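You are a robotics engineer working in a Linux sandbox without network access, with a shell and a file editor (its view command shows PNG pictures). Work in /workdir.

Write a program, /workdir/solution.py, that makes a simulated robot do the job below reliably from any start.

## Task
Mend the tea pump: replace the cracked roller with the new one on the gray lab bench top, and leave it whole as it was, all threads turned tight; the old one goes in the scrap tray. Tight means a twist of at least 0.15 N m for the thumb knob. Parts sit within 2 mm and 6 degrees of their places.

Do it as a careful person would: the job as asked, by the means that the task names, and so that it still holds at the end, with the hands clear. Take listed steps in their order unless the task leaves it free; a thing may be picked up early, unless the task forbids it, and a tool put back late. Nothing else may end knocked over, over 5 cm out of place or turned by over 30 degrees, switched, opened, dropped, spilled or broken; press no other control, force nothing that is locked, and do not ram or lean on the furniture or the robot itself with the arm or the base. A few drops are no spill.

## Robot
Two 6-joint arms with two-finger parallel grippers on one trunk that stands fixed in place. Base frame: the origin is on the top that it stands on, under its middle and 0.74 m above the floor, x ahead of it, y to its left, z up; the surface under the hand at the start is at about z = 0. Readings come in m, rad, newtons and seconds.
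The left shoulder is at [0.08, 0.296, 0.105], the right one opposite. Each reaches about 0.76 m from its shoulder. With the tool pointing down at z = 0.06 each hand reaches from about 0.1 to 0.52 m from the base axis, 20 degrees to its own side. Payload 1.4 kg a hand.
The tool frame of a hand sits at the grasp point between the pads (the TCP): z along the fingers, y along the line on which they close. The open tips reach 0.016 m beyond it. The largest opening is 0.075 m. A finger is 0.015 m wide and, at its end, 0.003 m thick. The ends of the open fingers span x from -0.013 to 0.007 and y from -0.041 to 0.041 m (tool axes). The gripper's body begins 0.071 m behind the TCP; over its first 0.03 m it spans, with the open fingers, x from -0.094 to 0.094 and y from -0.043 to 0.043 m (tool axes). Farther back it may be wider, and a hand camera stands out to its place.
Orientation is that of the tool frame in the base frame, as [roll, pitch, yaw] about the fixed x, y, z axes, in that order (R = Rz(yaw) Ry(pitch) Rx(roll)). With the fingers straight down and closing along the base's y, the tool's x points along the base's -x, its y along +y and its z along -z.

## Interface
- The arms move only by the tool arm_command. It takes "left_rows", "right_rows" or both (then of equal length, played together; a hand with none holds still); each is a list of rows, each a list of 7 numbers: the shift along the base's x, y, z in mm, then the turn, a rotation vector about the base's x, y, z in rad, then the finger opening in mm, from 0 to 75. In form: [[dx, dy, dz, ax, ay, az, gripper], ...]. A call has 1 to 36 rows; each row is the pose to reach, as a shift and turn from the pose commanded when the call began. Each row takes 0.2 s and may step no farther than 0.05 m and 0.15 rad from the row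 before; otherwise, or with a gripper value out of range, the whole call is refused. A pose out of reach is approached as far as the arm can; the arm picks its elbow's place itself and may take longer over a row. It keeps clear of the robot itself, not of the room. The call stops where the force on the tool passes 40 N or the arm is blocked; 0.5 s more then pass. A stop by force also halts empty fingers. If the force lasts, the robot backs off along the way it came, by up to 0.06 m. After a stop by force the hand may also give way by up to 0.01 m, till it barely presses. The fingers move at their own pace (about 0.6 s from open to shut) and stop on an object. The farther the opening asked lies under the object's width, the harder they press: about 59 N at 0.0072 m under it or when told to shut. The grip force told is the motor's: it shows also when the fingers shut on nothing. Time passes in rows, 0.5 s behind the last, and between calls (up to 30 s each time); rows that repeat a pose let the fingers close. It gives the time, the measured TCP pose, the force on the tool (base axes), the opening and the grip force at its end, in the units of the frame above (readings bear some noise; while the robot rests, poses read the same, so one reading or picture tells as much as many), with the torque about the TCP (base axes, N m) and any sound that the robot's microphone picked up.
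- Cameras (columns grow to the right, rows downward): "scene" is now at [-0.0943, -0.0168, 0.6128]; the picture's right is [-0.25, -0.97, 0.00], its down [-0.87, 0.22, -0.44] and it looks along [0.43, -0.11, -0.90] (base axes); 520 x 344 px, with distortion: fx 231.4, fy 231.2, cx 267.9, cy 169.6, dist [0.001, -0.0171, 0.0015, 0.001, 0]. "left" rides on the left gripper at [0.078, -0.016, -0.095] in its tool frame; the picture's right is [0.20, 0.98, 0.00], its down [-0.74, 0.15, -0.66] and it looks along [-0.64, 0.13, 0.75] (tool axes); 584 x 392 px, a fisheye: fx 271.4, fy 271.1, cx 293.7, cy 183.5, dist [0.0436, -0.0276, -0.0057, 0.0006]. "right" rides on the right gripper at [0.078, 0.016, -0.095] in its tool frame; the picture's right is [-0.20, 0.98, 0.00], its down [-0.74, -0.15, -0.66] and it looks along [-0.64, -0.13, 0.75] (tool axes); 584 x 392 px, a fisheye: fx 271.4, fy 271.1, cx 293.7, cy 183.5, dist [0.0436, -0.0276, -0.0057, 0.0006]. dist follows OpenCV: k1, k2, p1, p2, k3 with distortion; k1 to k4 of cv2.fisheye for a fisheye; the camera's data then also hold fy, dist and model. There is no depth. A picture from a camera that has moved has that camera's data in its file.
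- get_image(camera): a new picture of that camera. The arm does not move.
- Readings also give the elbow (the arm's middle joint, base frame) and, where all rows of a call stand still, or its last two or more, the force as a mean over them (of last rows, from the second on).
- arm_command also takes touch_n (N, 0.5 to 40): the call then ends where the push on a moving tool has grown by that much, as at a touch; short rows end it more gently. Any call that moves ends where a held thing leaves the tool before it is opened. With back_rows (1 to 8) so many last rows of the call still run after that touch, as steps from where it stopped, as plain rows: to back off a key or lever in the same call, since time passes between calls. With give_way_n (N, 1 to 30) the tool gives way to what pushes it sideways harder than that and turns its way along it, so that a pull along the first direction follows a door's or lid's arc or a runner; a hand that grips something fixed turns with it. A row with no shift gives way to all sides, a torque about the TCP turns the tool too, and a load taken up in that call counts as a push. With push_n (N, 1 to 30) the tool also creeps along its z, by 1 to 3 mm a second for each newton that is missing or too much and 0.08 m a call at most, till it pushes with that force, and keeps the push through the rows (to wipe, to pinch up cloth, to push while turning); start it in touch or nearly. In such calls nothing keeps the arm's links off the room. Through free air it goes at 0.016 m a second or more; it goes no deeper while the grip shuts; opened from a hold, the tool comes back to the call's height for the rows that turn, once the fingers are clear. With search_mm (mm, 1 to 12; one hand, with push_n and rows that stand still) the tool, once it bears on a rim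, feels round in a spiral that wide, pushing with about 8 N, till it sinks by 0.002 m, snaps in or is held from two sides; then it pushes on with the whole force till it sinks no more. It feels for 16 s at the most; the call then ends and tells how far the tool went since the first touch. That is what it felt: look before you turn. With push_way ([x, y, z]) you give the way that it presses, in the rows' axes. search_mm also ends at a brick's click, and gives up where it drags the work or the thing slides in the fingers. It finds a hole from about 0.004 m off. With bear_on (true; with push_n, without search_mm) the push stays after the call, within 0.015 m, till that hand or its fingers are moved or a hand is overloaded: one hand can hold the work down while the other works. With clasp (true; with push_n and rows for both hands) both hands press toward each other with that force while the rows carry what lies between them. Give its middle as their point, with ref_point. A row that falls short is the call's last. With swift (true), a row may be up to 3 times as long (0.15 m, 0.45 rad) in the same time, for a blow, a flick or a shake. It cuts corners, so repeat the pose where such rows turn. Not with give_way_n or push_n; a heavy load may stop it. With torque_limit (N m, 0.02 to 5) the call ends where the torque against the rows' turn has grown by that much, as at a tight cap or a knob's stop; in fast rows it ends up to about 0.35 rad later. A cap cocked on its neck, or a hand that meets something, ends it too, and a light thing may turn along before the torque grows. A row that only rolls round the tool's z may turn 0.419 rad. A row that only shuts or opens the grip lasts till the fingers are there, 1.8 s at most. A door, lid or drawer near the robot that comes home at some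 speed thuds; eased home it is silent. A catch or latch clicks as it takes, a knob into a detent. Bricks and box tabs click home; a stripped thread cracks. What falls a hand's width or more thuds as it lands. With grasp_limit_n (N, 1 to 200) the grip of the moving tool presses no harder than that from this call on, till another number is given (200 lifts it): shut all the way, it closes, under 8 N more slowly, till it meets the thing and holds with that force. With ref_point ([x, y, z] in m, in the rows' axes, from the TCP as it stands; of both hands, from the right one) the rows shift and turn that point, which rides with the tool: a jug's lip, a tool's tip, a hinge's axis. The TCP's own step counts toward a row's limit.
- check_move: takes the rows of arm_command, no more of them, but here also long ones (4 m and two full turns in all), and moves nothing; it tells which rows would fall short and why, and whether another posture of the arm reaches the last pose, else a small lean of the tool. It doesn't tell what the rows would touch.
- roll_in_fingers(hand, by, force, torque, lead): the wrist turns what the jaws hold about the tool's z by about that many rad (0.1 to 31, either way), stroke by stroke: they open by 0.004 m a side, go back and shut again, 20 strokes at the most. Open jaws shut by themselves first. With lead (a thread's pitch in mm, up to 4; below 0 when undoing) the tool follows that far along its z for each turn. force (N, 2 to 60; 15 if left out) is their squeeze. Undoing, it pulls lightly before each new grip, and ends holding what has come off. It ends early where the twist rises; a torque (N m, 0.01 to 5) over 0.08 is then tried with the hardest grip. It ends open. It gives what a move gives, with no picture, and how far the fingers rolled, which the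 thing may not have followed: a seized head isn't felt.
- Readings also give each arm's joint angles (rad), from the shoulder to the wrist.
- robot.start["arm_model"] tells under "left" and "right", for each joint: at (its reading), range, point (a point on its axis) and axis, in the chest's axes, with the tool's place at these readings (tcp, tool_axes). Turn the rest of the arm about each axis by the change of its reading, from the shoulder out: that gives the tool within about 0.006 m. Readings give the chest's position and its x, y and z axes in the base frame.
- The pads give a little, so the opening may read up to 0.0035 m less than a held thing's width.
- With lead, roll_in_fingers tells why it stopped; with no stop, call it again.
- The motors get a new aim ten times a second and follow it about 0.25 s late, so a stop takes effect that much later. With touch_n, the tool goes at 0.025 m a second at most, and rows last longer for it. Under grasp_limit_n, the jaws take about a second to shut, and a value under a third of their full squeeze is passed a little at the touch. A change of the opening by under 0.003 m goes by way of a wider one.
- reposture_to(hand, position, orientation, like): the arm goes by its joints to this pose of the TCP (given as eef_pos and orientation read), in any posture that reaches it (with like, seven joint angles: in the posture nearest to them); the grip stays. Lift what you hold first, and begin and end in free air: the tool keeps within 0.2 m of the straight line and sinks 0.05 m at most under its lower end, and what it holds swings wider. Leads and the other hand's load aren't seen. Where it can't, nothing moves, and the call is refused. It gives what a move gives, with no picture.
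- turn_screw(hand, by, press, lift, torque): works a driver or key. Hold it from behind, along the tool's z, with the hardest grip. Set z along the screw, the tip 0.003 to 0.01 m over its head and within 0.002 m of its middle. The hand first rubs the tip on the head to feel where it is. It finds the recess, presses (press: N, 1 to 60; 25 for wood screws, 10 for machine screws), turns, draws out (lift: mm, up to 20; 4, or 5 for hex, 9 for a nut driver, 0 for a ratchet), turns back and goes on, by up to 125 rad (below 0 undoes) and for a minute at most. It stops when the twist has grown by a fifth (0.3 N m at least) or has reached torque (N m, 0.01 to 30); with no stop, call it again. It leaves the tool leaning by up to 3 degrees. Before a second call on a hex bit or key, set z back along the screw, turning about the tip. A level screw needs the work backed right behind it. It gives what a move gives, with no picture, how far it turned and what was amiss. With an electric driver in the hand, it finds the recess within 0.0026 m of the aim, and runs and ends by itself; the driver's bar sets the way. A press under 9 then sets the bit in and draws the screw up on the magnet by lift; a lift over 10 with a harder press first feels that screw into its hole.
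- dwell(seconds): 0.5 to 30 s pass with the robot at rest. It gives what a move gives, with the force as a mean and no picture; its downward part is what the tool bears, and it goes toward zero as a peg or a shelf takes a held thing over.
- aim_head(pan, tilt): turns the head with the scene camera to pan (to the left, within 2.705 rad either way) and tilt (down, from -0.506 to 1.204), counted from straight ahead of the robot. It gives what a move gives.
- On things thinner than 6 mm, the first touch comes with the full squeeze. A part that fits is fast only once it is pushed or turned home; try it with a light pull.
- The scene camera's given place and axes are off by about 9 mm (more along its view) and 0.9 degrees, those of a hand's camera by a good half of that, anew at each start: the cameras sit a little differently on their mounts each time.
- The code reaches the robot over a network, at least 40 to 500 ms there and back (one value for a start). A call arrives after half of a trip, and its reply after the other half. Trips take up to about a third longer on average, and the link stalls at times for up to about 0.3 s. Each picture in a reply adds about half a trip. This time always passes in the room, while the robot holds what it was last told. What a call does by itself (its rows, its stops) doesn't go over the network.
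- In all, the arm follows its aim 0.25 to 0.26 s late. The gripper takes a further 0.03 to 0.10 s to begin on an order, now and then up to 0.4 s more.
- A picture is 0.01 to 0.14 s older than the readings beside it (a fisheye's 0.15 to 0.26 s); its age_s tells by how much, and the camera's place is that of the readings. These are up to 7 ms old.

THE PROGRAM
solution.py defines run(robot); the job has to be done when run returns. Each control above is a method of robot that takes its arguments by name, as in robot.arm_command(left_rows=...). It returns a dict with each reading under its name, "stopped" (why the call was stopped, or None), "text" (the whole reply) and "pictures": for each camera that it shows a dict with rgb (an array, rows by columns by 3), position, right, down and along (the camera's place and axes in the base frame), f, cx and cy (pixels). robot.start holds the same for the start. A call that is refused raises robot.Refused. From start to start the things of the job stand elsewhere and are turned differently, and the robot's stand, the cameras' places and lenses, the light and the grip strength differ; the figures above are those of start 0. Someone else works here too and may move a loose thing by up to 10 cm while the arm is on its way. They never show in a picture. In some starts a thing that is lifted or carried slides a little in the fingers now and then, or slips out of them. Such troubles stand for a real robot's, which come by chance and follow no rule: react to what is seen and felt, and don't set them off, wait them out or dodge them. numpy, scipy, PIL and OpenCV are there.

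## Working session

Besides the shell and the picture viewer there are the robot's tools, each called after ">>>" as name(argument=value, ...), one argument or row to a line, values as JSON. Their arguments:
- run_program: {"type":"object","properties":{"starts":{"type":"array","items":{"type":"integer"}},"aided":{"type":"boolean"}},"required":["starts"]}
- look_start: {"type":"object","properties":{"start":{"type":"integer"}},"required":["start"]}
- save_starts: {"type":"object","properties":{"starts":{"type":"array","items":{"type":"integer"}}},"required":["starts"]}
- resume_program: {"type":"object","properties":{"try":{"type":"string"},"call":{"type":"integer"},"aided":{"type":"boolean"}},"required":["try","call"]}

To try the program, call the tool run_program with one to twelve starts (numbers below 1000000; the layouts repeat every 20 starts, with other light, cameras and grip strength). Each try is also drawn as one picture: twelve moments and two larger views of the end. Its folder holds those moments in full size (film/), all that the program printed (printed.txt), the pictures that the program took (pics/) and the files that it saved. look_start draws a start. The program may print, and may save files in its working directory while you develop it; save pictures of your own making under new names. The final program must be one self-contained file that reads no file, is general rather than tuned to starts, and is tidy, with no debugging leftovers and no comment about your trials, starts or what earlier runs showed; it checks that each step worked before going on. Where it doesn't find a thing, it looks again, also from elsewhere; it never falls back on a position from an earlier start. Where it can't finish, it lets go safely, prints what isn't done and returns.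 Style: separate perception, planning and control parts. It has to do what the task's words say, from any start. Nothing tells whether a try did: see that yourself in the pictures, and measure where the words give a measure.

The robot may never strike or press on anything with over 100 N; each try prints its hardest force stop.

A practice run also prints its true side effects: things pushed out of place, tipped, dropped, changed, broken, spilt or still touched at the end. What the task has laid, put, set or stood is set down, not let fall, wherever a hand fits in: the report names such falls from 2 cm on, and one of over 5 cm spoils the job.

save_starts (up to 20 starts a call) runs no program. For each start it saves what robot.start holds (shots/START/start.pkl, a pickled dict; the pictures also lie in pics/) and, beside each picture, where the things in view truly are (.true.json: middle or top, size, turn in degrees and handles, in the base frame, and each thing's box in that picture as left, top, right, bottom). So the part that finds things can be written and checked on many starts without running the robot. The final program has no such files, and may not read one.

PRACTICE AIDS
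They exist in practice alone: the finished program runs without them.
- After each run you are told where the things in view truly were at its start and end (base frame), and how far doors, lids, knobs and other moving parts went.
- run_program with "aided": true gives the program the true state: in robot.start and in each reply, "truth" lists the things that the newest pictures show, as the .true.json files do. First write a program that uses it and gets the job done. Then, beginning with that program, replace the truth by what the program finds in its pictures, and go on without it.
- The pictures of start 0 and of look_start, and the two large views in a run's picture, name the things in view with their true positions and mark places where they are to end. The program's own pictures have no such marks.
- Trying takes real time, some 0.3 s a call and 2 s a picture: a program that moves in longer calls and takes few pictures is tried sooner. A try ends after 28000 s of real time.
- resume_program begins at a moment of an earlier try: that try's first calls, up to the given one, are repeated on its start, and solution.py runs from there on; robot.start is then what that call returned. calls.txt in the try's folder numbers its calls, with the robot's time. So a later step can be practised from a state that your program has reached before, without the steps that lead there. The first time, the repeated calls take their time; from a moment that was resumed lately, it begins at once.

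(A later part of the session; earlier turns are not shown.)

```bash
cd /workdir; ls; ls dev src; wc -l src/*; ls runs | tail -5; ls runs/020* | head -40
```

```text
__pycache__
banked_017.py
dev
header.txt
pics
runs
shots
solution.py
src
src_v1
start0
v
dev:
__pycache__
ba.py
ba0.py
ba2.py
build.sh
devtools.py
driver_drop.py
driver_full.py
e1.py
e2.py
e3.py
e4.py
e5.py
ed.py
ex.py
f1.py
f2.py
fake.py
fake2.py
final.sh
fp.py
held.py
k1.py
k2.py
k3.py
kin.py
lib.py
m1.pkl
m1.py
m2.pkl
m2.py
mc.py
mont.py
moved.py
rl.py
sc.py
slides.py
sm.py
t1.py
t2.py
t3.py
t4.py
truth.py
vis0.py

src:
10_geometry.py
20_catalogue.py
30_perception.py
35_finding.py
40_kinematics.py
50_planning.py
60_hand.py
70_job.py
  272 src/10_geometry.py
  169 src/20_catalogue.py
  268 src/30_perception.py
  200 src/35_finding.py
  143 src/40_kinematics.py
  185 src/50_planning.py
  249 src/60_hand.py
  437 src/70_job.py
 1923 total
020_start2
020_start4
020_start7
020_start8
020_start9
runs/020_start11:
calls.txt
film
film.png
log.txt
ov
pics
printed.txt
raw
solution.py
st

runs/020_start14:
calls.txt
film
film.png
log.txt
ov
pics
printed.txt
raw
solution.py
st

runs/020_start17:
calls.txt
film
film.png
log.txt
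ov
pics
printed.txt
raw
solution.py
st

runs/020_start2:
calls.txt
film
film.png
```

```bash
cd /workdir; cat src/70*
```

```text
# ======================================================================================
# Control: thumb knobs
# ======================================================================================

TIGHT_TWIST = 0.26  # N m as read, which includes the wrist's friction
BRISK_TURN = 0.36  # rad a row
LEAD = THREAD_PITCH * STROKE / (2 * np.pi)
THREAD_STROKES = round(THREAD_LENGTH / LEAD)
OFF, ON = 1, -1


class KnobTurner:
    """Turns a knob stroke by stroke. The fingers are round it, turned by an angle from the middle of the stroke."""

    def __init__(self, knob, grasp, angle):
        self.knob, self.grasp, self.hand, self.angle = knob, grasp, grasp.hand, angle

    def _tool(self, angle):
        return self.grasp.turned(angle).tool(self.knob)

    def _swing(self, end, grip, rise=0.0, press=0.0):
        """Poses and grips that turn the hand to an angle."""
        start, self.angle = self.angle, end
        shares = np.linspace(0, 1, int(abs(end - start) / BRISK_TURN) + 2) if end != start else []
        return [(raised(self._tool(start + share * (end - start)), share * rise - press * (share > 0)), grip) for share in shares]

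    def _check_grip(self):
        if not self.hand.grips(self.knob):
            raise Mishap("the fingers missed the thumb knob")

    def _strokes_undone(self):
        return (self.knob.pose[2, 3] - KNOB_SEAT) / LEAD

    def _spin(self, way, count, press=0.0):
        """Brisk strokes. Screwing on, the grip slips before the thread is strained."""
        hand, rows = self.hand, []
        for _ in range(count):
            rows += [(self._tool(self.angle), SHUT if rows else hand.grip)]
            rows += self._swing(-way * STROKE / 2, self.knob.gape) + self._swing(way * STROKE / 2, SHUT, way * LEAD, press)
            self.knob.pose = raised(self.knob.seat, np.clip((self._strokes_undone() + way) * LEAD, 0, THREAD_LENGTH))
        stopped = hand.play(*zip(*rows, rows[-1]), swift=True, grasp_limit_n=FIRM_GRIP if way == OFF else LIGHT_GRIP)
        DEV.say('spin', hand.link.readings['time_s'], hand.opening(), DEV.tw(rows[-1][0], hand.pose()), hand.value('contact_force'), hand.value('wrist_torque')[2])  #DEV
        if stopped:
            raise Mishap(f"the turning was stopped: {stopped}")
        self._check_grip()

    def _follows_pull(self):
        """Whether the gripped knob comes up with a light pull."""
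        start = self.hand.pose()
        self.hand.move(raised(start, 10), step=4)
        lift = self.hand.pose()[2, 3] - start[2, 3]
        DEV.say('pull', lift, self.hand.value('contact_force'))  #DEV
        if lift > 4:
            self.knob.pose = raised(self.knob.pose, lift)
        return lift > 4

    def unscrew(self):
        """Turns the knob till it is free. Gives the grasp in which it is then held."""
        for _ in range(2 * THREAD_STROKES):
            left = THREAD_LENGTH / LEAD - self._strokes_undone()
            self._spin(OFF, 2 if left > 2 else 1)
            if left < 3 and self._follows_pull():
                return self.grasp.turned(self.angle)
        raise Mishap("the thumb knob does not come off")

    def screw_down(self):
        """Starts the knob on its thread, runs it down and tightens it."""
        self.hand.load, self.knob.pose = None, raised(self.knob.seat, THREAD_LENGTH)
        for _ in range(2):
            self._spin(ON, 2, press=4.0)
        if self._follows_pull():
            self.hand.take_hold(self.knob, self.grasp.turned(self.angle))
            raise Mishap("the thumb knob does not catch on its thread")
        while self._strokes_undone() > 1:
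            self._spin(ON, 2)
        self._tighten()

    def _grip_anew(self):
        rows = [(self._tool(self.angle), SHUT), *self._swing(STROKE / 2, self.knob.gape)]
        self.hand.play(*zip(*rows, rows[-1]), swift=True)
        self.hand.settle(self._tool(self.angle), 1.5)
        self.hand.set_grip(SHUT, grasp_limit_n=HARDEST_GRIP)
        self._check_grip()

    def _tighten(self):
        """Turns the knob on bit by bit, till it withstands the wanted twist in the mean of several readings."""
        twists = [0.0] * 4
        for _ in range(6 * THREAD_STROKES):
            step = np.interp(twists[-1], (0.08, 0.15, 0.45), (19, 9, 2)) * DEG
            if self.angle - step < -STROKE / 2:
                self._grip_anew()
            self.angle -= step
            self.hand.move(self._tool(self.angle + step / 2), self._tool(self.angle))
            twists.append(self.hand.value("wrist_torque")[2])
            DEV.say('tighten', self.angle / DEG, twists[-1], self.hand.value('finger_force'), DEV.tw(self._tool(self.angle), self.hand.pose()))  #DEV
            if np.mean(twists[-4:]) > TIGHT_TWIST:
                return
        raise Mishap("the thumb knob does not get tight")


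# ======================================================================================
# Control: the skills
# ======================================================================================

ATTEMPTS = 5
BENCH_RADIUS = 420.0


class Mechanic:
    """Finds, takes, lays down and fits the parts, and checks each of these."""

    def __init__(self, robot):
        self.link, self.workplace = Link(robot), Workplace()
        self.hands = []
        self.planner = Planner(self.workplace, self.hands)
        self.scene_base = None

    # Getting ready

    def survey(self):
        """Finds the pump, calibrates both hands on it, maps the bench and finds the tray and the new roller."""
        self.scene_base = self._locate_base()
        self.hands[:] = [Hand(self.link, side, self.planner, self.scene_base) for side in ("left", "right")]
        views = [self.scene_view()]
        for hand in self.hands:
            hand.move(hand.over(hand.pose()), hand.rest_pose(), grip=WIDE_OPEN)
            hand.resting = True
        for hand in self.hands:
            self._calibrate(hand)
            views.append(self.scene_view())
            hand.rest()
        views.append(self.scene_view())
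        needed = self.workplace.tray, self.workplace.new_roller
        for part in needed:
            part.pose = next(iter(self.workplace.glimpses(views[-1], part, np.zeros(3), BENCH_RADIUS)), None)
        for view in views:
            self.workplace.map_bench(view)
        for part in needed:
            self.locate(part)

    def _locate_base(self):
        for pan, tilt in ((None, None), (0.0, 1.05), (0.4, 0.95), (-0.4, 0.95)):
            if pan is not None:
                self.link.call("aim_head", pan=pan, tilt=tilt)
            base = find_pump(self.link.view("scene"), Workplace().bodies())
            if base is not None:
                return base
        raise Mishap("the pump is not in sight")

    def _calibrate(self, hand):
        for yaw in (0.9, -0.9, 0.0):
            if hand.calibrate_camera():
                break
            hand.move(hand.rest_pose() @ upright(0, 0, 0, yaw))
        else:
            raise Mishap(f"the {hand.side} camera does not show the fingers")
        sightings = 0
        for twist, height in ((0.0, 195), (-0.9, 175), (0.9, 165), (0.4, 190), (-0.4, 190)):
            self.overlook(hand, PUMP.pose, twist, height)
            sightings += hand.anchored
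            if sightings == 3:
                return
        raise Mishap(f"the {hand.side} camera does not show the pump")

    def use(self, hand):
        """Gets the other hand out of this one's way."""
        for other in self.hands:
            if other is not hand:
                other.rest()
        return hand

    def handiest(self, place):
        """The hand to look at a place with: the one that carries something, or else the nearer."""
        return self.use(min(self.hands, key=lambda hand: (
            hand.load is None, apart(place, make_pose(hand.model.foot())) + 60 * hand.resting)))

    # Finding

    def scene_view(self):
        return self.link.view("scene").moved(self.scene_base)

    def overlook(self, hand, place, twist, height=170.0):
        hand.travel(self.planner.vantage(hand, place, twist, height), SHUT if hand.load else WIDE_OPEN)
        return hand.look()

    def _lookouts(self, part):
        """Where to look for a part, and from which side: its last place, the head's glimpses, all round the pump."""
        if part.pose is not None:
            yield from itertools.product([part.pose], (0.0, 0.9, -0.9))
        self.use(None)
        yield from itertools.product(self.workplace.glimpses(self.scene_view(), part, np.zeros(3), BENCH_RADIUS), [0.0])
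        yield from itertools.product([make_pose(150 * heading(yaw)) for yaw in YAWS[3::6]], (0.6, -0.6))

    def locate(self, part):
        for place, twist in self._lookouts(part):
            pose = self.workplace.search(self.overlook(self.handiest(place), place, twist), part, place[:3, 3], 180)
            if pose is not None:
                return part.seen_at(pose)
        raise Mishap(f"the {part.name} is not in sight")

    def spot(self, hand, part):
        """Takes a fresh look at a part from where a hand is. Tells how far the part has moved."""
        view, last = hand.look(), part.pose
        pose = last if part.on_post() else self.workplace.follow(view, part)
        if pose is None:
            raise Mishap(f"the {part.name} is not where it was")
        part.seen_at(pose)
        return np.linalg.norm(twist_between(last, part.pose) * (1, 1, 1, 30, 30, 30))

    def inspect_rollers(self):
        """Tells the cracked roller from the others by its brown stain."""
        rollers = self.workplace.rollers
        for twist in (0.0, 0.8, -0.8):
            view = self.overlook(self.handiest(PUMP.pose), PUMP.pose, twist, 160)
            shares = [brownness(view, roller, self.workplace.bodies(roller)) for roller in rollers]
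            DEV.say('brown', shares)  #DEV
            brown = [roller for roller, share in zip(rollers, shares) if share is not None and share > 0.5]
            if len(brown) == 1:
                return self.workplace.mark_cracked(brown[0])
        raise Mishap("no roller looks cracked")

    # Taking and laying down

    def reach_round(self, part, goal):
        """Brings open fingers round a part, and plans anew whenever it has moved. Gives the grasp."""
        for _ in range(ATTEMPTS):
            grasp = self.planner.grasp(part, goal)
            if grasp is None:
                raise Mishap(f"no hand gets at the {part.name}")
            hand = self.use(grasp.hand)
            above = part.levels().max() - apply(part.pose, part.pinch * UP)[2] + 10
            high = max(above, BRIDGE_SEAT + 8 - part.pose[2, 3]) if part.on_post() else 60
            hand.travel(raised(grasp.tool(part), high), part.gape)
            if self.spot(hand, part) > 8:
                continue
            hand.move(raised(grasp.tool(part), above), step=12)
            if self.spot(hand, part) > 8:
                continue
            hand.settle(raised(grasp.tool(part), above), 2.0)
            hand.nudge(grasp.tool(part), 4)
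            if part.on_post() or self.spot(hand, part) < 4:
                hand.settle(grasp.tool(part), 0.9)
                return grasp
        raise Mishap(f"the {part.name} keeps moving")

    def take(self, part, goal=None):
        """Takes a part off the pump or the bench. Gives the grasp."""
        grasp = self.reach_round(part, goal)
        hand, part.adrift, part.fast = grasp.hand, True, False
        if part.threaded and part.on_post():
            grasp = KnobTurner(part, grasp, 0.0).unscrew()
        hand.take_hold(part, grasp)
        hand.rise(part.pose @ inverse(hand.hold), lift_needed(part), 5)
        hand.look()
        return grasp

    def fetch(self, part, goal):
        """Takes a part so that it can go to a goal, first laying it down anew while it lies awkwardly."""
        for _ in range(ATTEMPTS):
            if (part.on_post() or not part.adrift) and self.planner.grasp(part, goal):
                return self.take(part, goal)
            self.park(self.take(part).hand)
        raise Mishap(f"the {part.name} cannot be taken the right way round")

    def bring(self, hand, options, height):
        """Carries the part in a hand to some height over the easiest of some poses. Gives that pose."""
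        pose = self.planner.release(hand, options)
        if pose is None:
            raise Mishap(f"the {hand.load.name} cannot be put there as it is held")
        hand.travel(raised(pose, height) @ inverse(hand.hold))
        return pose

    def set_down(self, hand, pose):
        """Lowers the part in a hand till the surface bears it, lets go and sees how it stands."""
        part = hand.load
        hand.move(raised(pose, 8) @ inverse(hand.hold), step=10)
        hand.look()
        hand.nudge(raised(pose, -3) @ inverse(hand.hold), 2.5)
        for depth in (1.0, 4.0):
            DEV.say('down', depth, part.pose[:3, 3], hand.value('contact_force'))  #DEV
            if part.pose[2, 3] < pose[2, 3] - depth:
                hand.move(raised(hand.aimed_pose(), -3))
        if part.pose[2, 3] > pose[2, 3] + 6:
            self.workplace.block_under(part)
            raise Mishap(f"something is in the way under the {part.name}")
        hand.let_go(part)
        floor = part.at(pose).levels().min()
        part.pose = part.put_on((*part.middle()[:2], floor), squared(part.pose))
        self.spot(hand, part)
        part.adrift = floor > 1 or tilt_of(part.pose) > 10 * DEG

    def park(self, hand):
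        pose = self.bring(hand, self.planner.parking(hand), 50)
        hand.look()
        self.set_down(hand, pose)

    def remove(self, part):
        if part.on_post() or part.adrift:
            self.park(self.take(part).hand)

    def scrap(self, part, tray):
        if self.workplace.in_tray(part):
            return
        hand = self.fetch(part, raised(tray.pose, TRAY_FLOOR)).hand
        for _ in range(ATTEMPTS):
            pose = self.bring(hand, fitting_poses(part, upright(*tray.pose[:2, 3], TRAY_FLOOR)), 50)
            if self.spot(hand, tray) < 8:
                break
        self.set_down(hand, pose)
        self.spot(hand, tray)
        if not self.workplace.in_tray(part):
            raise Mishap(f"the {part.name} is not in the {tray.name}")

    # Fitting

    def fit(self, part):
        if part.fast and part.seated():
            return
        grasp = self.fetch(part, part.seat)
        hand, options = grasp.hand, fitting_poses(part, part.seat)
        if part.threaded:
            grasp = self.planner.stroke(part, grasp)
            options = [(0.0, swung(part.seat, yaw_of(grasp.turned(STROKE / 2).tool(part.at(part.seat)) @ hand.hold)))]
        seat = self.bring(hand, options, max(part.tips[0], SHAFT_TIP) + 10 - part.seat[2, 3])
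        hand.look()
        for tip in part.tips:
            self.thread_over(hand, raised(seat, tip - seat[2, 3]))
        if not part.threaded:
            self.press_home(hand, seat)
        elif tilt_of(grasp.tool(part) @ hand.hold) < 4 * DEG:
            KnobTurner(part, grasp, STROKE / 2).screw_down()
        else:
            raise Mishap(f"the {part.name} has tilted in the fingers")
        part.fast = True
        hand.let_go(part)
        self.check_seated(hand, part, seat)

    def thread_over(self, hand, on_tip):
        """Gets the part in a hand over a tip: by sight, and by feeling round where it stops on it."""
        part = hand.load
        for _ in range(ATTEMPTS):
            hand.move(raised(on_tip, 3) @ inverse(hand.hold), step=4)
            hand.look()
            hand.settle(raised(on_tip, 2.5) @ inverse(hand.hold), 0.5)
            hand.nudge(raised(on_tip, -7) @ inverse(hand.hold), 1.5)
            DEV.say('thread', DEV.tw(on_tip, part.pose), part.pose[:3, 3], hand.value('contact_force'))  #DEV
            if part.pose[2, 3] < on_tip[2, 3] - 2.5:
                return
            hand.look(pressing=True)
            pressed = raised(on_tip, -7) @ inverse(hand.hold)
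            spiral = [shifted(pressed, (1 + angle / 4.5) * heading(angle)) for angle in np.arange(32) * 30 * DEG]
            hand.move(*spiral, pressed, step=5)
            DEV.say('spiral', DEV.tw(on_tip, part.pose), part.pose[:3, 3], hand.value('contact_force'))  #DEV
            if part.pose[2, 3] < on_tip[2, 3] - 2.5:
                return
            hand.move(raised(on_tip, 9) @ inverse(hand.hold), step=4)
        raise Mishap(f"the {part.name} does not go on")

    def press_home(self, hand, seat):
        """Pushes harder and harder, till the part in a hand is down or is heard to snap in."""
        part = hand.load
        for depth in (7.0, 12.0, 17.0):
            hand.move(raised(seat, -depth) @ inverse(hand.hold), step=2.5)
            DEV.say('press', depth, DEV.tw(seat, part.pose), hand.value('contact_force'))  #DEV
            if "snap" in self.link.readings["text"] if part.snaps else part.pose[2, 3] < seat[2, 3] + 0.5:
                return

    def check_seated(self, hand, part, seat):
        part.pose = seat
        fit = refine(hand.look(), part, self.workplace.bodies(part), ON_POST)
        if fit.support < 0.6 or not part.at(fit.pose).seated():
            raise Mishap(f"the {part.name} is not seen to sit in its place")
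        part.adrift = False

    # Recovering

    def persist(self, skill, *parts):
        """Does a skill with some parts; after a mishap, recovers and tries again. Tells whether it worked."""
        for attempt in range(ATTEMPTS):
            try:
                if attempt:
                    self.recover(*parts)
                skill(*parts)
                return True
            except Mishap as mishap:
                print(f"Setback: {mishap}.")
                DEV.say('MISHAP', mishap); save_state(self, 'mishap')  #DEV
        return False

    def recover(self, *parts):
        """Frees the hands and finds out where some parts are."""
        for hand in self.hands:
            if not hand.resting:
                hand.back_off()
            if hand.load:
                hand.look()
                self.park(hand)
        for part in parts:
            if part.adrift or not part.on_post():
                self.locate(part)

    def stand_down(self):
        """Takes both hands to rest. A part that could not be parked is lowered onto what is under it."""
        for hand in self.hands:
            part = hand.load
            if part:
                floor = floor_under(part.middle(), self.workplace.bodies(part))
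                hand.move(raised(hand.pose(), floor - part.levels().min() - 2), step=4)
                hand.let_go(part)
        self.use(None)


# ======================================================================================
# The job
# ======================================================================================

def run(robot):
    mechanic = Mechanic(robot)
    things = mechanic.workplace
    stack = [*things.knobs, things.bridge, things.collar, things.disc]
    steps = [("finding the pump, the scrap tray and the new roller", mechanic.survey),
             *[(f"taking off the {part.name}", mechanic.remove, part) for part in stack],
             ("finding the cracked roller", mechanic.inspect_rollers),
             ("scrapping the cracked roller", mechanic.scrap, things.cracked_roller, things.tray),
             *[(f"fitting the {part.name}", mechanic.fit, part) for part in (things.new_roller, *reversed(stack))]]
    steps = DEV.steps(mechanic, steps)  #DEV
    undone, stuck = [], False
    for name, skill, *parts in steps:
        if stuck or not mechanic.persist(skill, *parts):
            undone.append(name)
            stuck = stuck or not mechanic.persist(mechanic.recover) or skill != mechanic.scrap or parts[0].on_post()
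        DEV.say('=====', name, undone, mechanic.link.readings['time_s'], DEV.cpu()); save_state(mechanic, skill.__name__)  #DEV
    if not mechanic.persist(mechanic.stand_down):
        undone.append("getting the hands clear")
    print(f"Not done: {'; '.join(undone)}." if undone else "The pump is mended.")
```

```bash
cd /workdir; cat src/50* src/60*
```

```text
# ======================================================================================
# Planning: which hand, how it is turned, which way it goes and where parts are laid down
# ======================================================================================

YAW_STEP = 15 * DEG
YAWS = YAW_STEP * np.arange(24)
LEANS = DEG * np.array([0, 8, 16, 24, -12, -24])
STEEP_LEANS = DEG * np.array([42, -38])  # from one to the other, the hand turns a tumbled part up
STROKE = 120 * DEG
CLEAR_HEIGHT = 142.0  # whatever is above this passes over the pump
MAST_BERTH = 160.0  # this far from the mast, a hand may turn freely
TRAVEL_STEP, TURN_STEP = 30.0, 0.11  # mm and rad a row
NO_ROOM = 100.0  # the cost of a parking place that is not clear
TURNED_ROUND = 4.0  # the cost of fitting a part that is not round otherwise than it was


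@dataclass
class Grasp:
    hand: object
    yaw: float  # of the tool, from the part's own x
    lean: float
    offset: tuple = (0, 0)  # from the usual place: along the part's own y, and up

    def tool(self, part):
        point = apply(part.pose, (0, self.offset[0], part.pinch)) + self.offset[1] * UP
        return pinching(point, yaw_of(squared(part.pose)) + self.yaw, self.lean)

    def turned(self, angle):
        return replace(self, yaw=self.yaw + angle)


def fitting_poses(part, pose):
    """All poses in which a part serves as in this one, each with its cost."""
    return [(TURNED_ROUND if yaw and part.period else 0.0, swung(pose, yaw))
            for yaw in YAWS[::max(1, round(part.period / YAW_STEP))]]


def lift_needed(part):
    """How far a part goes straight up before it may swing."""
    return max(5.0, part.tips[0] + 8 - part.pose[2, 3]) if part.on_post() else 35.0


class Planner:
    def __init__(self, workplace, hands):
        self.workplace, self.hands = workplace, hands

    def _gaps(self, hand, points, bodies=()):
        """How far each point of a hand is from some bodies and from the rest of the robot."""
        obstacles = [*bodies, MAST.at(hand.model.trunk()), PEDESTAL.at(upright(*hand.model.foot()[:2], 0))]
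        obstacles += [RESTING_ARM.at(other.rest_pose()) for other in self.hands if other is not hand]
        return np.min([body.clearance(points) for body in obstacles], axis=0)

    def _risk(self, hand, tool):
        """A grade of how near to tall things a hand comes that is high up."""
        points = apply(tool, hand.model.skin(tool, WIDE_OPEN))
        return self.workplace.burial(points - 50 * UP) // 25 + 3 * (self._gaps(hand, points).min() < 5)

    def crossing(self, hand, start, end):
        """Poses by which a hand crosses over, turning as the wrist allows, drawn in as far as tall things demand."""
        model = hand.model
        rolled = model.roll(end) - model.roll(start)
        turn = rolled + wrap(yaw_of(end) - yaw_of(start) - rolled)

        def kept(wrist, centre, least, most):
            offset = (wrist[:3, 3] - centre) * (1, 1, 0)
            return shifted(wrist, unit(offset) * np.clip(np.linalg.norm(offset), least, most) - offset)

        def route(reach):
            first, last = (kept(tool @ make_pose(ROLL_AXIS), model.foot(), 0, reach) for tool in (start, end))
            shares = np.linspace(0, 1, int(1.2 * max(apart(first, last) / TRAVEL_STEP, abs(turn) / TURN_STEP)) + 2)
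            wrists = [swung(part_way(first, swung(last, -turn), share), share * turn) for share in shares]
            return [kept(wrist, model.trunk()[:3, 3], MAST_BERTH, np.inf) @ make_pose(-ROLL_AXIS) for wrist in wrists]

        return min(map(route, (np.inf, 380, 330, 280, 230)), key=lambda tools: max(self._risk(hand, tool) for tool in tools))

    def vantage(self, hand, place, twist, height):
        """A free pose high up from which a hand's camera overlooks a place."""
        foot, bearing = hand.model.foot(), hand.model.bearing(place[:3, 3])
        tools = [tool_down((*(foot + reach * heading(bearing))[:2], height), bearing + twist)
                 for reach in np.arange(np.clip(apart(place, make_pose(foot)), 190, 350), 160, -20)]
        return min(tools, key=lambda tool: self._risk(hand, tool))

    def strain(self, hand, tool, part, moved):
        """How awkward a tool pose at a part is; infinite where it is out of reach or in collision."""
        model = hand.model
        skin = model.skin(tool, part.gape)
        points, behind_tips = apply(tool, skin), (TIP_REACH - skin[:, 2]).clip(0, 90)
        gaps = self._gaps(hand, points, self.workplace.bodies(moved)) - 0.1 * behind_tips
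        if gaps.min() < 0.3 or points[behind_tips > 30, 2].min() < 4:
            return np.inf
        leeway = model.leeway(tool)
        if part.on_post():
            leeway = min(leeway, model.leeway(raised(tool, lift_needed(part))))
        if leeway < -0.005:
            return np.inf
        reach = apart(tool @ make_pose(ROLL_AXIS), make_pose(model.foot()))
        return (2 * ramp(leeway, 0.1, 0) + 5 * ramp(gaps, 10, 0).mean() + 0.04 * self.workplace.burial(points)
                + 0.15 * model.roll(tool) ** 2 + 1.5 * ramp(reach, 380, 500))

    def _strains(self, grasp, part, moved):
        """The strain of a grasp at each yaw; on a thread, the worst over a whole stroke."""
        allowed = np.ones(len(YAWS), bool)
        if isinstance(part.solids[0], Box) or abs(part.pose[2, 2]) < 0.7:
            allowed = (np.sin(YAWS) * np.sign(grasp.lean) if grasp.lean in STEEP_LEANS else np.abs(np.sin(YAWS))) > 0.99
        strains = np.full(len(YAWS), np.inf)
        strains[allowed] = [self.strain(grasp.hand, replace(grasp, yaw=yaw).tool(part), part, moved) for yaw in YAWS[allowed]]
        if part.threaded and part.on_post():
            strains = ndimage.maximum_filter1d(strains, round(STROKE / YAW_STEP) + 1, mode="wrap")
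        return strains

    @staticmethod
    def _styles(part, parking):
        """The leans and offsets with which a part may be gripped, with their costs, the best first."""
        styles = [(6 * max(lean, -2 * lean), lean, (0, 0)) for lean in LEANS]
        if parking and not part.on_post():
            offsets = [(0, 3)] + [(along, 0) for along in (-25, 25, -50, 50) if isinstance(part.solids[0], Box)]
            styles += [(cost + 8, lean, offset) for cost, lean, _ in styles for offset in offsets]
        if parking and part.tumbled():
            styles = [(-10.0, lean, (0, 0)) for lean in STEEP_LEANS] + styles
        return styles

    def grasp(self, part, goal=None):
        """The easiest grasp of a part with which it can also be put at the goal or else be parked, or None."""
        best, least = None, np.inf
        detours = {hand: 0.0 if goal is not None else self._parking_places(hand, part)[0][0] for hand in self.hands}
        for (cost, lean, offset), hand in itertools.product(self._styles(part, goal is None), self.hands):
            cost, grasp = cost + 0.3 * hand.resting + detours[hand], Grasp(hand, 0.0, lean, offset)
            if cost >= least:
                continue
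            costs = cost + self._strains(grasp, part, part)
            if goal is not None and costs.min() < least:
                there, options = self._strains(grasp, part.at(goal), part), fitting_poses(part, goal)
                costs += np.min([extra + np.roll(there, -number * len(YAWS) // len(options))
                                 for number, (extra, _) in enumerate(options)], axis=0)
            for index in np.argsort(costs):
                if costs[index] < least and hand.may_go(grasp.turned(YAWS[index]).tool(part)):
                    best, least = grasp.turned(YAWS[index]), costs[index]
        DEV.say('plan', part.name, best and (best.hand.side, round(best.yaw / DEG), round(best.lean / DEG), best.offset), least)  #DEV
        return best

    def stroke(self, knob, grasp):
        """The grasp, turned to the middle of the easiest stroke at the knob's seat."""
        return replace(grasp, yaw=YAWS[self._strains(grasp, knob.at(knob.seat), knob).argmin()])

    def release(self, hand, options):
        """Of (cost, pose) options for the part in a hand, the cheapest first, the easiest pose; or None."""
        best, least = None, NO_ROOM
        for cost, pose in options:
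            if cost >= least:
                break
            tool = pose @ inverse(hand.hold)
            cost += self.strain(hand, tool, hand.load.at(pose), hand.load)
            if cost < least and hand.may_go(tool):
                best, least = pose, cost
        DEV.say('release', None if best is None else DEV.tw(np.eye(4), best), least)  #DEV
        return best

    def _parking_places(self, hand, part):
        """Costs, spots and yaws for a part on the bench, the best first: near the pump, with room all round."""
        room, spots = self.workplace.room(part), self.workplace.cells[::4, ::4].reshape(-1, 3)
        reach = np.linalg.norm(spots[:, :2] - hand.model.foot()[:2], axis=1)
        ahead, aside, _ = apply(inverse(hand.model.trunk()), spots).T
        clutter = self.workplace.look_up(self.workplace.clutter, spots + 100 * unit((spots - hand.model.foot()) * (1, 1, 0)))
        trouble = (np.linalg.norm(spots, axis=1) / 60 + 2 * ramp(np.abs(reach - 290), 50, 140) + 1.5 * ramp(ahead, 250, 400)
                   + 2 * ramp(np.hypot(ahead, aside), 200, 120) + 2 * ramp(clutter, 100, 200))
        handy = (np.abs(reach - 300) < 130) & (ahead > 90)
        spots, trouble = spots[handy], trouble[handy]
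        footprint = level_grid((0, 0), 90, 7.0).reshape(-1, 3)
        footprint = footprint[part.solids[0].beside(footprint) < (30 if part.tumbled() else 12)]
        options = []
        for yaw in YAWS[::2]:
            spare = self.workplace.look_up(room, spots[:, None] + apply(upright(0, 0, 0, yaw), footprint)).min(1)
            costs = trouble + 1.5 * ramp(spare, 30, 8) + NO_ROOM * (spare < 8)
            options += [(cost, spot, yaw) for cost, spot in zip(costs, spots)]
        return sorted(options, key=lambda option: option[0])[:900]

    def parking(self, hand):
        """Costs and poses on the bare bench for the part in a hand, as upright as the hand can set it down."""
        part = hand.load
        turns = [pinching(np.zeros(3), 0.0, lean) @ hand.hold for lean in np.linspace(*STEEP_LEANS, 81)]
        turned = min(turns, key=lambda pose: abs(wrap(tilt_of(pose), QUARTER)) + 0.4 * tilt_of(pose))
        return ((cost, part.put_on(spot, swung(turned, yaw - yaw_of(squared(turned)))))
                for cost, spot, yaw in self._parking_places(hand, part))


# ======================================================================================
# Control: one hand
# ======================================================================================

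MAX_ROWS = 36
RESTING_GAPE = 12.0
LIGHT_GRIP, FIRM_GRIP, HARDEST_GRIP = 18.0, 45.0, 200.0
FRESH_HOLD = spread(1.2, 0.4, 0.7, 0.5 * DEG, DEG, 1.5 * DEG)
SLID_HOLD = spread(4.0, 0.5, 3.0, 0.7 * DEG, 7 * DEG, 4 * DEG)


class Mishap(Exception):
    """Something went otherwise than planned; another attempt may mend it."""


class Link:
    """The robot and its newest readings."""

    def __init__(self, robot):
        self.robot, self.readings = robot, dict(robot.start)

    def call(self, control, **arguments):
        try:
            reply = getattr(self.robot, control)(**arguments)
        except self.robot.Refused as refusal:
            raise Mishap(f"{control} was refused: {refusal}") from refusal
        self.readings.update(reply)
        return reply

    def view(self, camera):
        return View(self.call("get_image", camera=camera)["pictures"][camera])


def told_pose(readings, side):
    turn = Rotation.from_euler("xyz", readings[f"{side}_orientation"])
    return make_pose(np.array(readings[f"{side}_eef_pos"]) * 1000, turn.as_rotvec())


class Hand:
    """Moves one hand in true world poses, and keeps track of its calibration and of what it holds."""

    def __init__(self, link, side, planner, base):
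        self.link, self.side, self.planner, self.workplace = link, side, planner, planner.workplace
        start = link.robot.start
        self.model = ArmModel(start["arm_model"][side], np.array(start["chest position"]) * 1000, base)
        self.aim = self.reading = told_pose(link.readings, side)
        self.mount = self.given_mount = inverse(told_pose(start, side)) @ View(start["pictures"][side]).pose
        self.correction, self.anchored = np.eye(4), False
        self.grip, self.resting = self.opening(), False
        self.load = self.hold = self.expected_hold = None

    def value(self, name):
        return np.array(self.link.readings[f"{self.side}_{name}"], float)

    def opening(self):
        return min(1000 * float(self.value("gripper_width")), WIDE_OPEN)

    def _joints(self, reading):
        return self.model.joints_of_reading(reading, self.value("joint angles")[JOINTS])

    def pose(self):
        """Where the tool truly is."""
        return self.model.true_pose(self._joints(self.reading)) @ self.correction

    def aimed_pose(self):
        return self.model.true_pose(self._joints(self.aim)) @ self.correction

    def rest_pose(self):
        return self.model.base @ tool_down((*(self.model.points[0, :2] + (190, 0)), 185), 0.0)

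    # Looking

    def calibrate_camera(self):
        """Finds how the camera sits on the hand from the outline of the open fingers."""
        view = self.link.view(self.side)
        view.pose = self.given_mount
        fit = fit_outline(view, Body(finger_outline(self.opening()), np.eye(4)), spread(5, 4, 6, *[0.35 * DEG] * 3),
                          reaches=(40, 20, 12, 6, 4, 4))
        DEV.say('fingers', self.side, fit.support, DEV.tw(np.eye(4), fit.pose))  #DEV
        if fit.support > 0.7:
            self.mount = inverse(fit.pose) @ self.given_mount
        return fit.support > 0.7

    def look(self, pressing=False):
        """Takes a picture, places it in the world by the pump, and checks how the load sits."""
        view = self.link.view(self.side)
        self.reading = view.pose @ inverse(self.given_mount)
        joints = self._joints(self.reading)
        tool = self.model.true_pose(joints)
        view.pose = tool @ self.mount
        view.hide_hand(tool, self.opening())
        load = [self.load.at(tool @ self.hold)] if self.load else []
        fit = sight_pump(view.without(load, 5), self.model.uncertainty(joints, 2.0 if pressing else 1.0),
                         self.workplace.bodies(PUMP, self.load))
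        self.anchored = fit.matched >= 60 and fit.support > 0.65
        if self.anchored:
            tool = inverse(fit.pose) @ tool
            view.pose = tool @ self.mount
            if not pressing:
                self.model.learn(joints, tool, 4 * fit.covariance)
        self.correction = inverse(self.model.true_pose(joints)) @ tool
        DEV.say('look', self.side, fit.matched, fit.traced, 'innov', DEV.tw(fit.pose @ tool, tool), 'at', tool[:3, 3])  #DEV
        if self.load:
            self._check_hold(view, tool)
        return view

    def _check_hold(self, view, tool):
        expected, others = self.load.at(tool @ self.expected_hold), self.workplace.bodies(self.load)
        from_pinch = make_pose(-PINCH) @ self.expected_hold
        fit = fit_outline(view, expected, carried(FRESH_HOLD, from_pinch), others, (9, 4, 3), tool @ self.hold)
        if fit.support < 0.75:
            wider = fit_outline(view, expected, carried(SLID_HOLD, from_pinch), others, (24, 10, 4, 3))
            DEV.say('   wider', fit.support, wider.support, DEV.tw(expected.pose, wider.pose))  #DEV
            if wider.matched > max(15, fit.matched) and wider.support > max(0.6, fit.support + 0.12):
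                fit, self.expected_hold = wider, inverse(tool) @ wider.pose
        if fit.matched >= 12 and fit.support > 0.5:
            self.hold = inverse(tool) @ fit.pose
        self.load.pose = tool @ self.hold
        DEV.say('   hold', fit.matched, fit.traced, DEV.tw(self.expected_hold, self.hold), DEV.tw(np.eye(4), self.load.pose), DEV.true(self.load))  #DEV

    # Moving

    def _row(self, aim, grip):
        return [float(value) for value in (*(aim - self.aim)[:3, 3], *turn_vector(aim[:3, :3] @ self.aim[:3, :3].T), grip)]

    def _send(self, rows, **options):
        self.grip = rows[-1][6]
        reply = self.link.call("arm_command", **{f"{self.side}_rows": rows}, **options)
        stopped = reply["stopped"] or ("out of reach" if "out of reach" in reply["text"] else None)
        self.reading = told_pose(reply, self.side)
        if stopped:
            self.aim = self.reading
        if self.load:
            part = self.load
            part.pose = self.pose() @ self.hold
            if not self.grips(part):
                self.load = None
                raise Mishap(f"the {part.name} left the fingers")
        return stopped

    def _aim_for(self, pose):
        joints = self.model.solve(pose @ inverse(self.correction))
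        if np.linalg.norm((self.model.true_pose(joints) @ self.correction - pose)[:3, 3]) > 10:
            raise Mishap(f"the way is out of the {self.side} hand's reach")
        return self.model.read_pose(joints)

    def play(self, poses, grips, **options):
        """Runs the tool through true poses, one a row. Tells why the call was stopped, if it was."""
        aims = [self._aim_for(pose) for pose in poses]
        turn_step, self.resting = 0.44 if options.get("swift") else 0.148, False
        steps = [(aim, grip) for start, end, grip in zip([self.aim] + aims, aims, grips)
                 for aim in between(start, end, 48, turn_step)]
        for first in range(0, len(steps), MAX_ROWS):
            batch = steps[first:first + MAX_ROWS]
            rows = [self._row(aim, grip) for aim, grip in batch]
            self.aim = batch[-1][0]
            stopped = self._send(rows, **options)
            if stopped:
                return stopped
        return None

    def move(self, *goals, step=TRAVEL_STEP, grip=None):
        """Moves straight through the goals, by at most step mm a row, and comes to rest. A new grip begins after the first."""
        legs = [between(start, goal, step, TURN_STEP) for start, goal in zip((self.aimed_pose(), *goals), goals)]
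        later = [*itertools.chain(*legs[1:]), *goals[-1:] * 3]
        stopped = self.play(legs[0] + later, [self.grip] * len(legs[0]) + [self.grip if grip is None else grip] * len(later))
        if stopped:
            raise Mishap(f"the {self.side} hand was stopped: {stopped}")

    def _move_freely(self, *goals, **options):
        """Rows count from the robot's own aim, which is not told; in free air the tool rests on it on average."""
        self.move(*goals, **options)
        DEV.say('      lag', (self.reading - self.aim)[:3, 3])  #DEV
        self.aim = twisted(self.aim, 0.25 * twist_between(self.aim, self.reading))

    def nudge(self, goal, step):
        """A short move that makes up for the way by which the tool now trails its aim."""
        self.move(goal @ inverse(self.reading) @ self.aim, step=step)

    def settle(self, goal, tolerance):
        """Nudges the tool till it is at the goal."""
        for _ in range(4):
            miss = apply(self.pose(), PINCH) - apply(goal, PINCH)
            if np.linalg.norm(miss * (1, 1, 0.6)) < tolerance:
                break
            self.nudge(goal, TRAVEL_STEP)
        DEV.say('settled', apply(self.pose(), PINCH) - apply(goal, PINCH))  #DEV

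    def rise(self, start, height, step):
        self._move_freely(start, raised(start, height), step=step)

    def over(self, tool):
        """The pose above a tool pose in which the hand and its load pass over the pump."""
        levels = np.r_[apply(tool, hand_skin(SHUT))[:, 2], self.load.at(tool @ self.hold).levels() if self.load else []]
        return raised(tool, max(0.0, CLEAR_HEIGHT - levels.min()))

    def _way_over(self, goal):
        start, end = self.over(self.aimed_pose()), self.over(goal)
        return [start, *map(self.over, self.planner.crossing(self, start, end)), end]

    def travel(self, goal, grip=None):
        """Goes up, across and down to a pose."""
        self._move_freely(*self._way_over(goal), goal, grip=grip)

    def may_go(self, goal):
        """Whether the robot's body leaves room for the hand at a pose and a little way round it."""
        if min(apart(goal @ make_pose(-100 * UP), post) for post in (make_pose(self.model.foot()), self.model.trunk())) > 185:
            return True
        poses = self._way_over(goal)[::-3][::-1] + [shifted(goal, 5 * heading(yaw) - 3 * UP) for yaw in YAWS[::6]]
        rows = [self._row(self.model.read_pose(self.model.solve(pose)), self.grip) for pose in poses]
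        return "body" not in self.link.call("check_move", **{f"{self.side}_rows": rows})["text"]

    def back_off(self):
        """Lets go of whatever is not its load, and goes straight up into the clear."""
        if not self.load:
            self.set_grip(self.grip or min(self.opening() + 12, WIDE_OPEN))
        self._move_freely(self.pose(), self.over(self.pose()), step=6)

    def rest(self):
        if not self.resting:
            self.travel(self.rest_pose(), RESTING_GAPE)
            self.resting = True

    # Gripping

    def set_grip(self, opening, **options):
        self._send([[0.0] * 6 + [float(opening)]] * 2, **options)

    def grips(self, part):
        return -4.5 < self.opening() - part.width < 2

    def take_hold(self, part, grasp):
        """Shuts the fingers on a part. They centre it and square it up."""
        self.set_grip(SHUT, grasp_limit_n=FIRM_GRIP)
        if not self.grips(part):
            raise Mishap(f"the fingers shut to {self.opening():.1f} mm instead of on the {part.name}")
        offset = twist_between(self.pose(), grasp.tool(part))[:3] * (1, 0, 1)
        self.hold = self.expected_hold = shifted(inverse(grasp.tool(part)) @ part.pose, offset)
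        self.load = part
        DEV.say('took', part.name, self.opening(), offset)  #DEV

    def let_go(self, part):
        """Takes the push off, opens and draws the fingers up clear of the part."""
        self.move(self.pose())
        self.load = None
        self.set_grip(part.gape)
        self.rise(self.pose(), np.ptp(part.levels()) + 16, 8)
```

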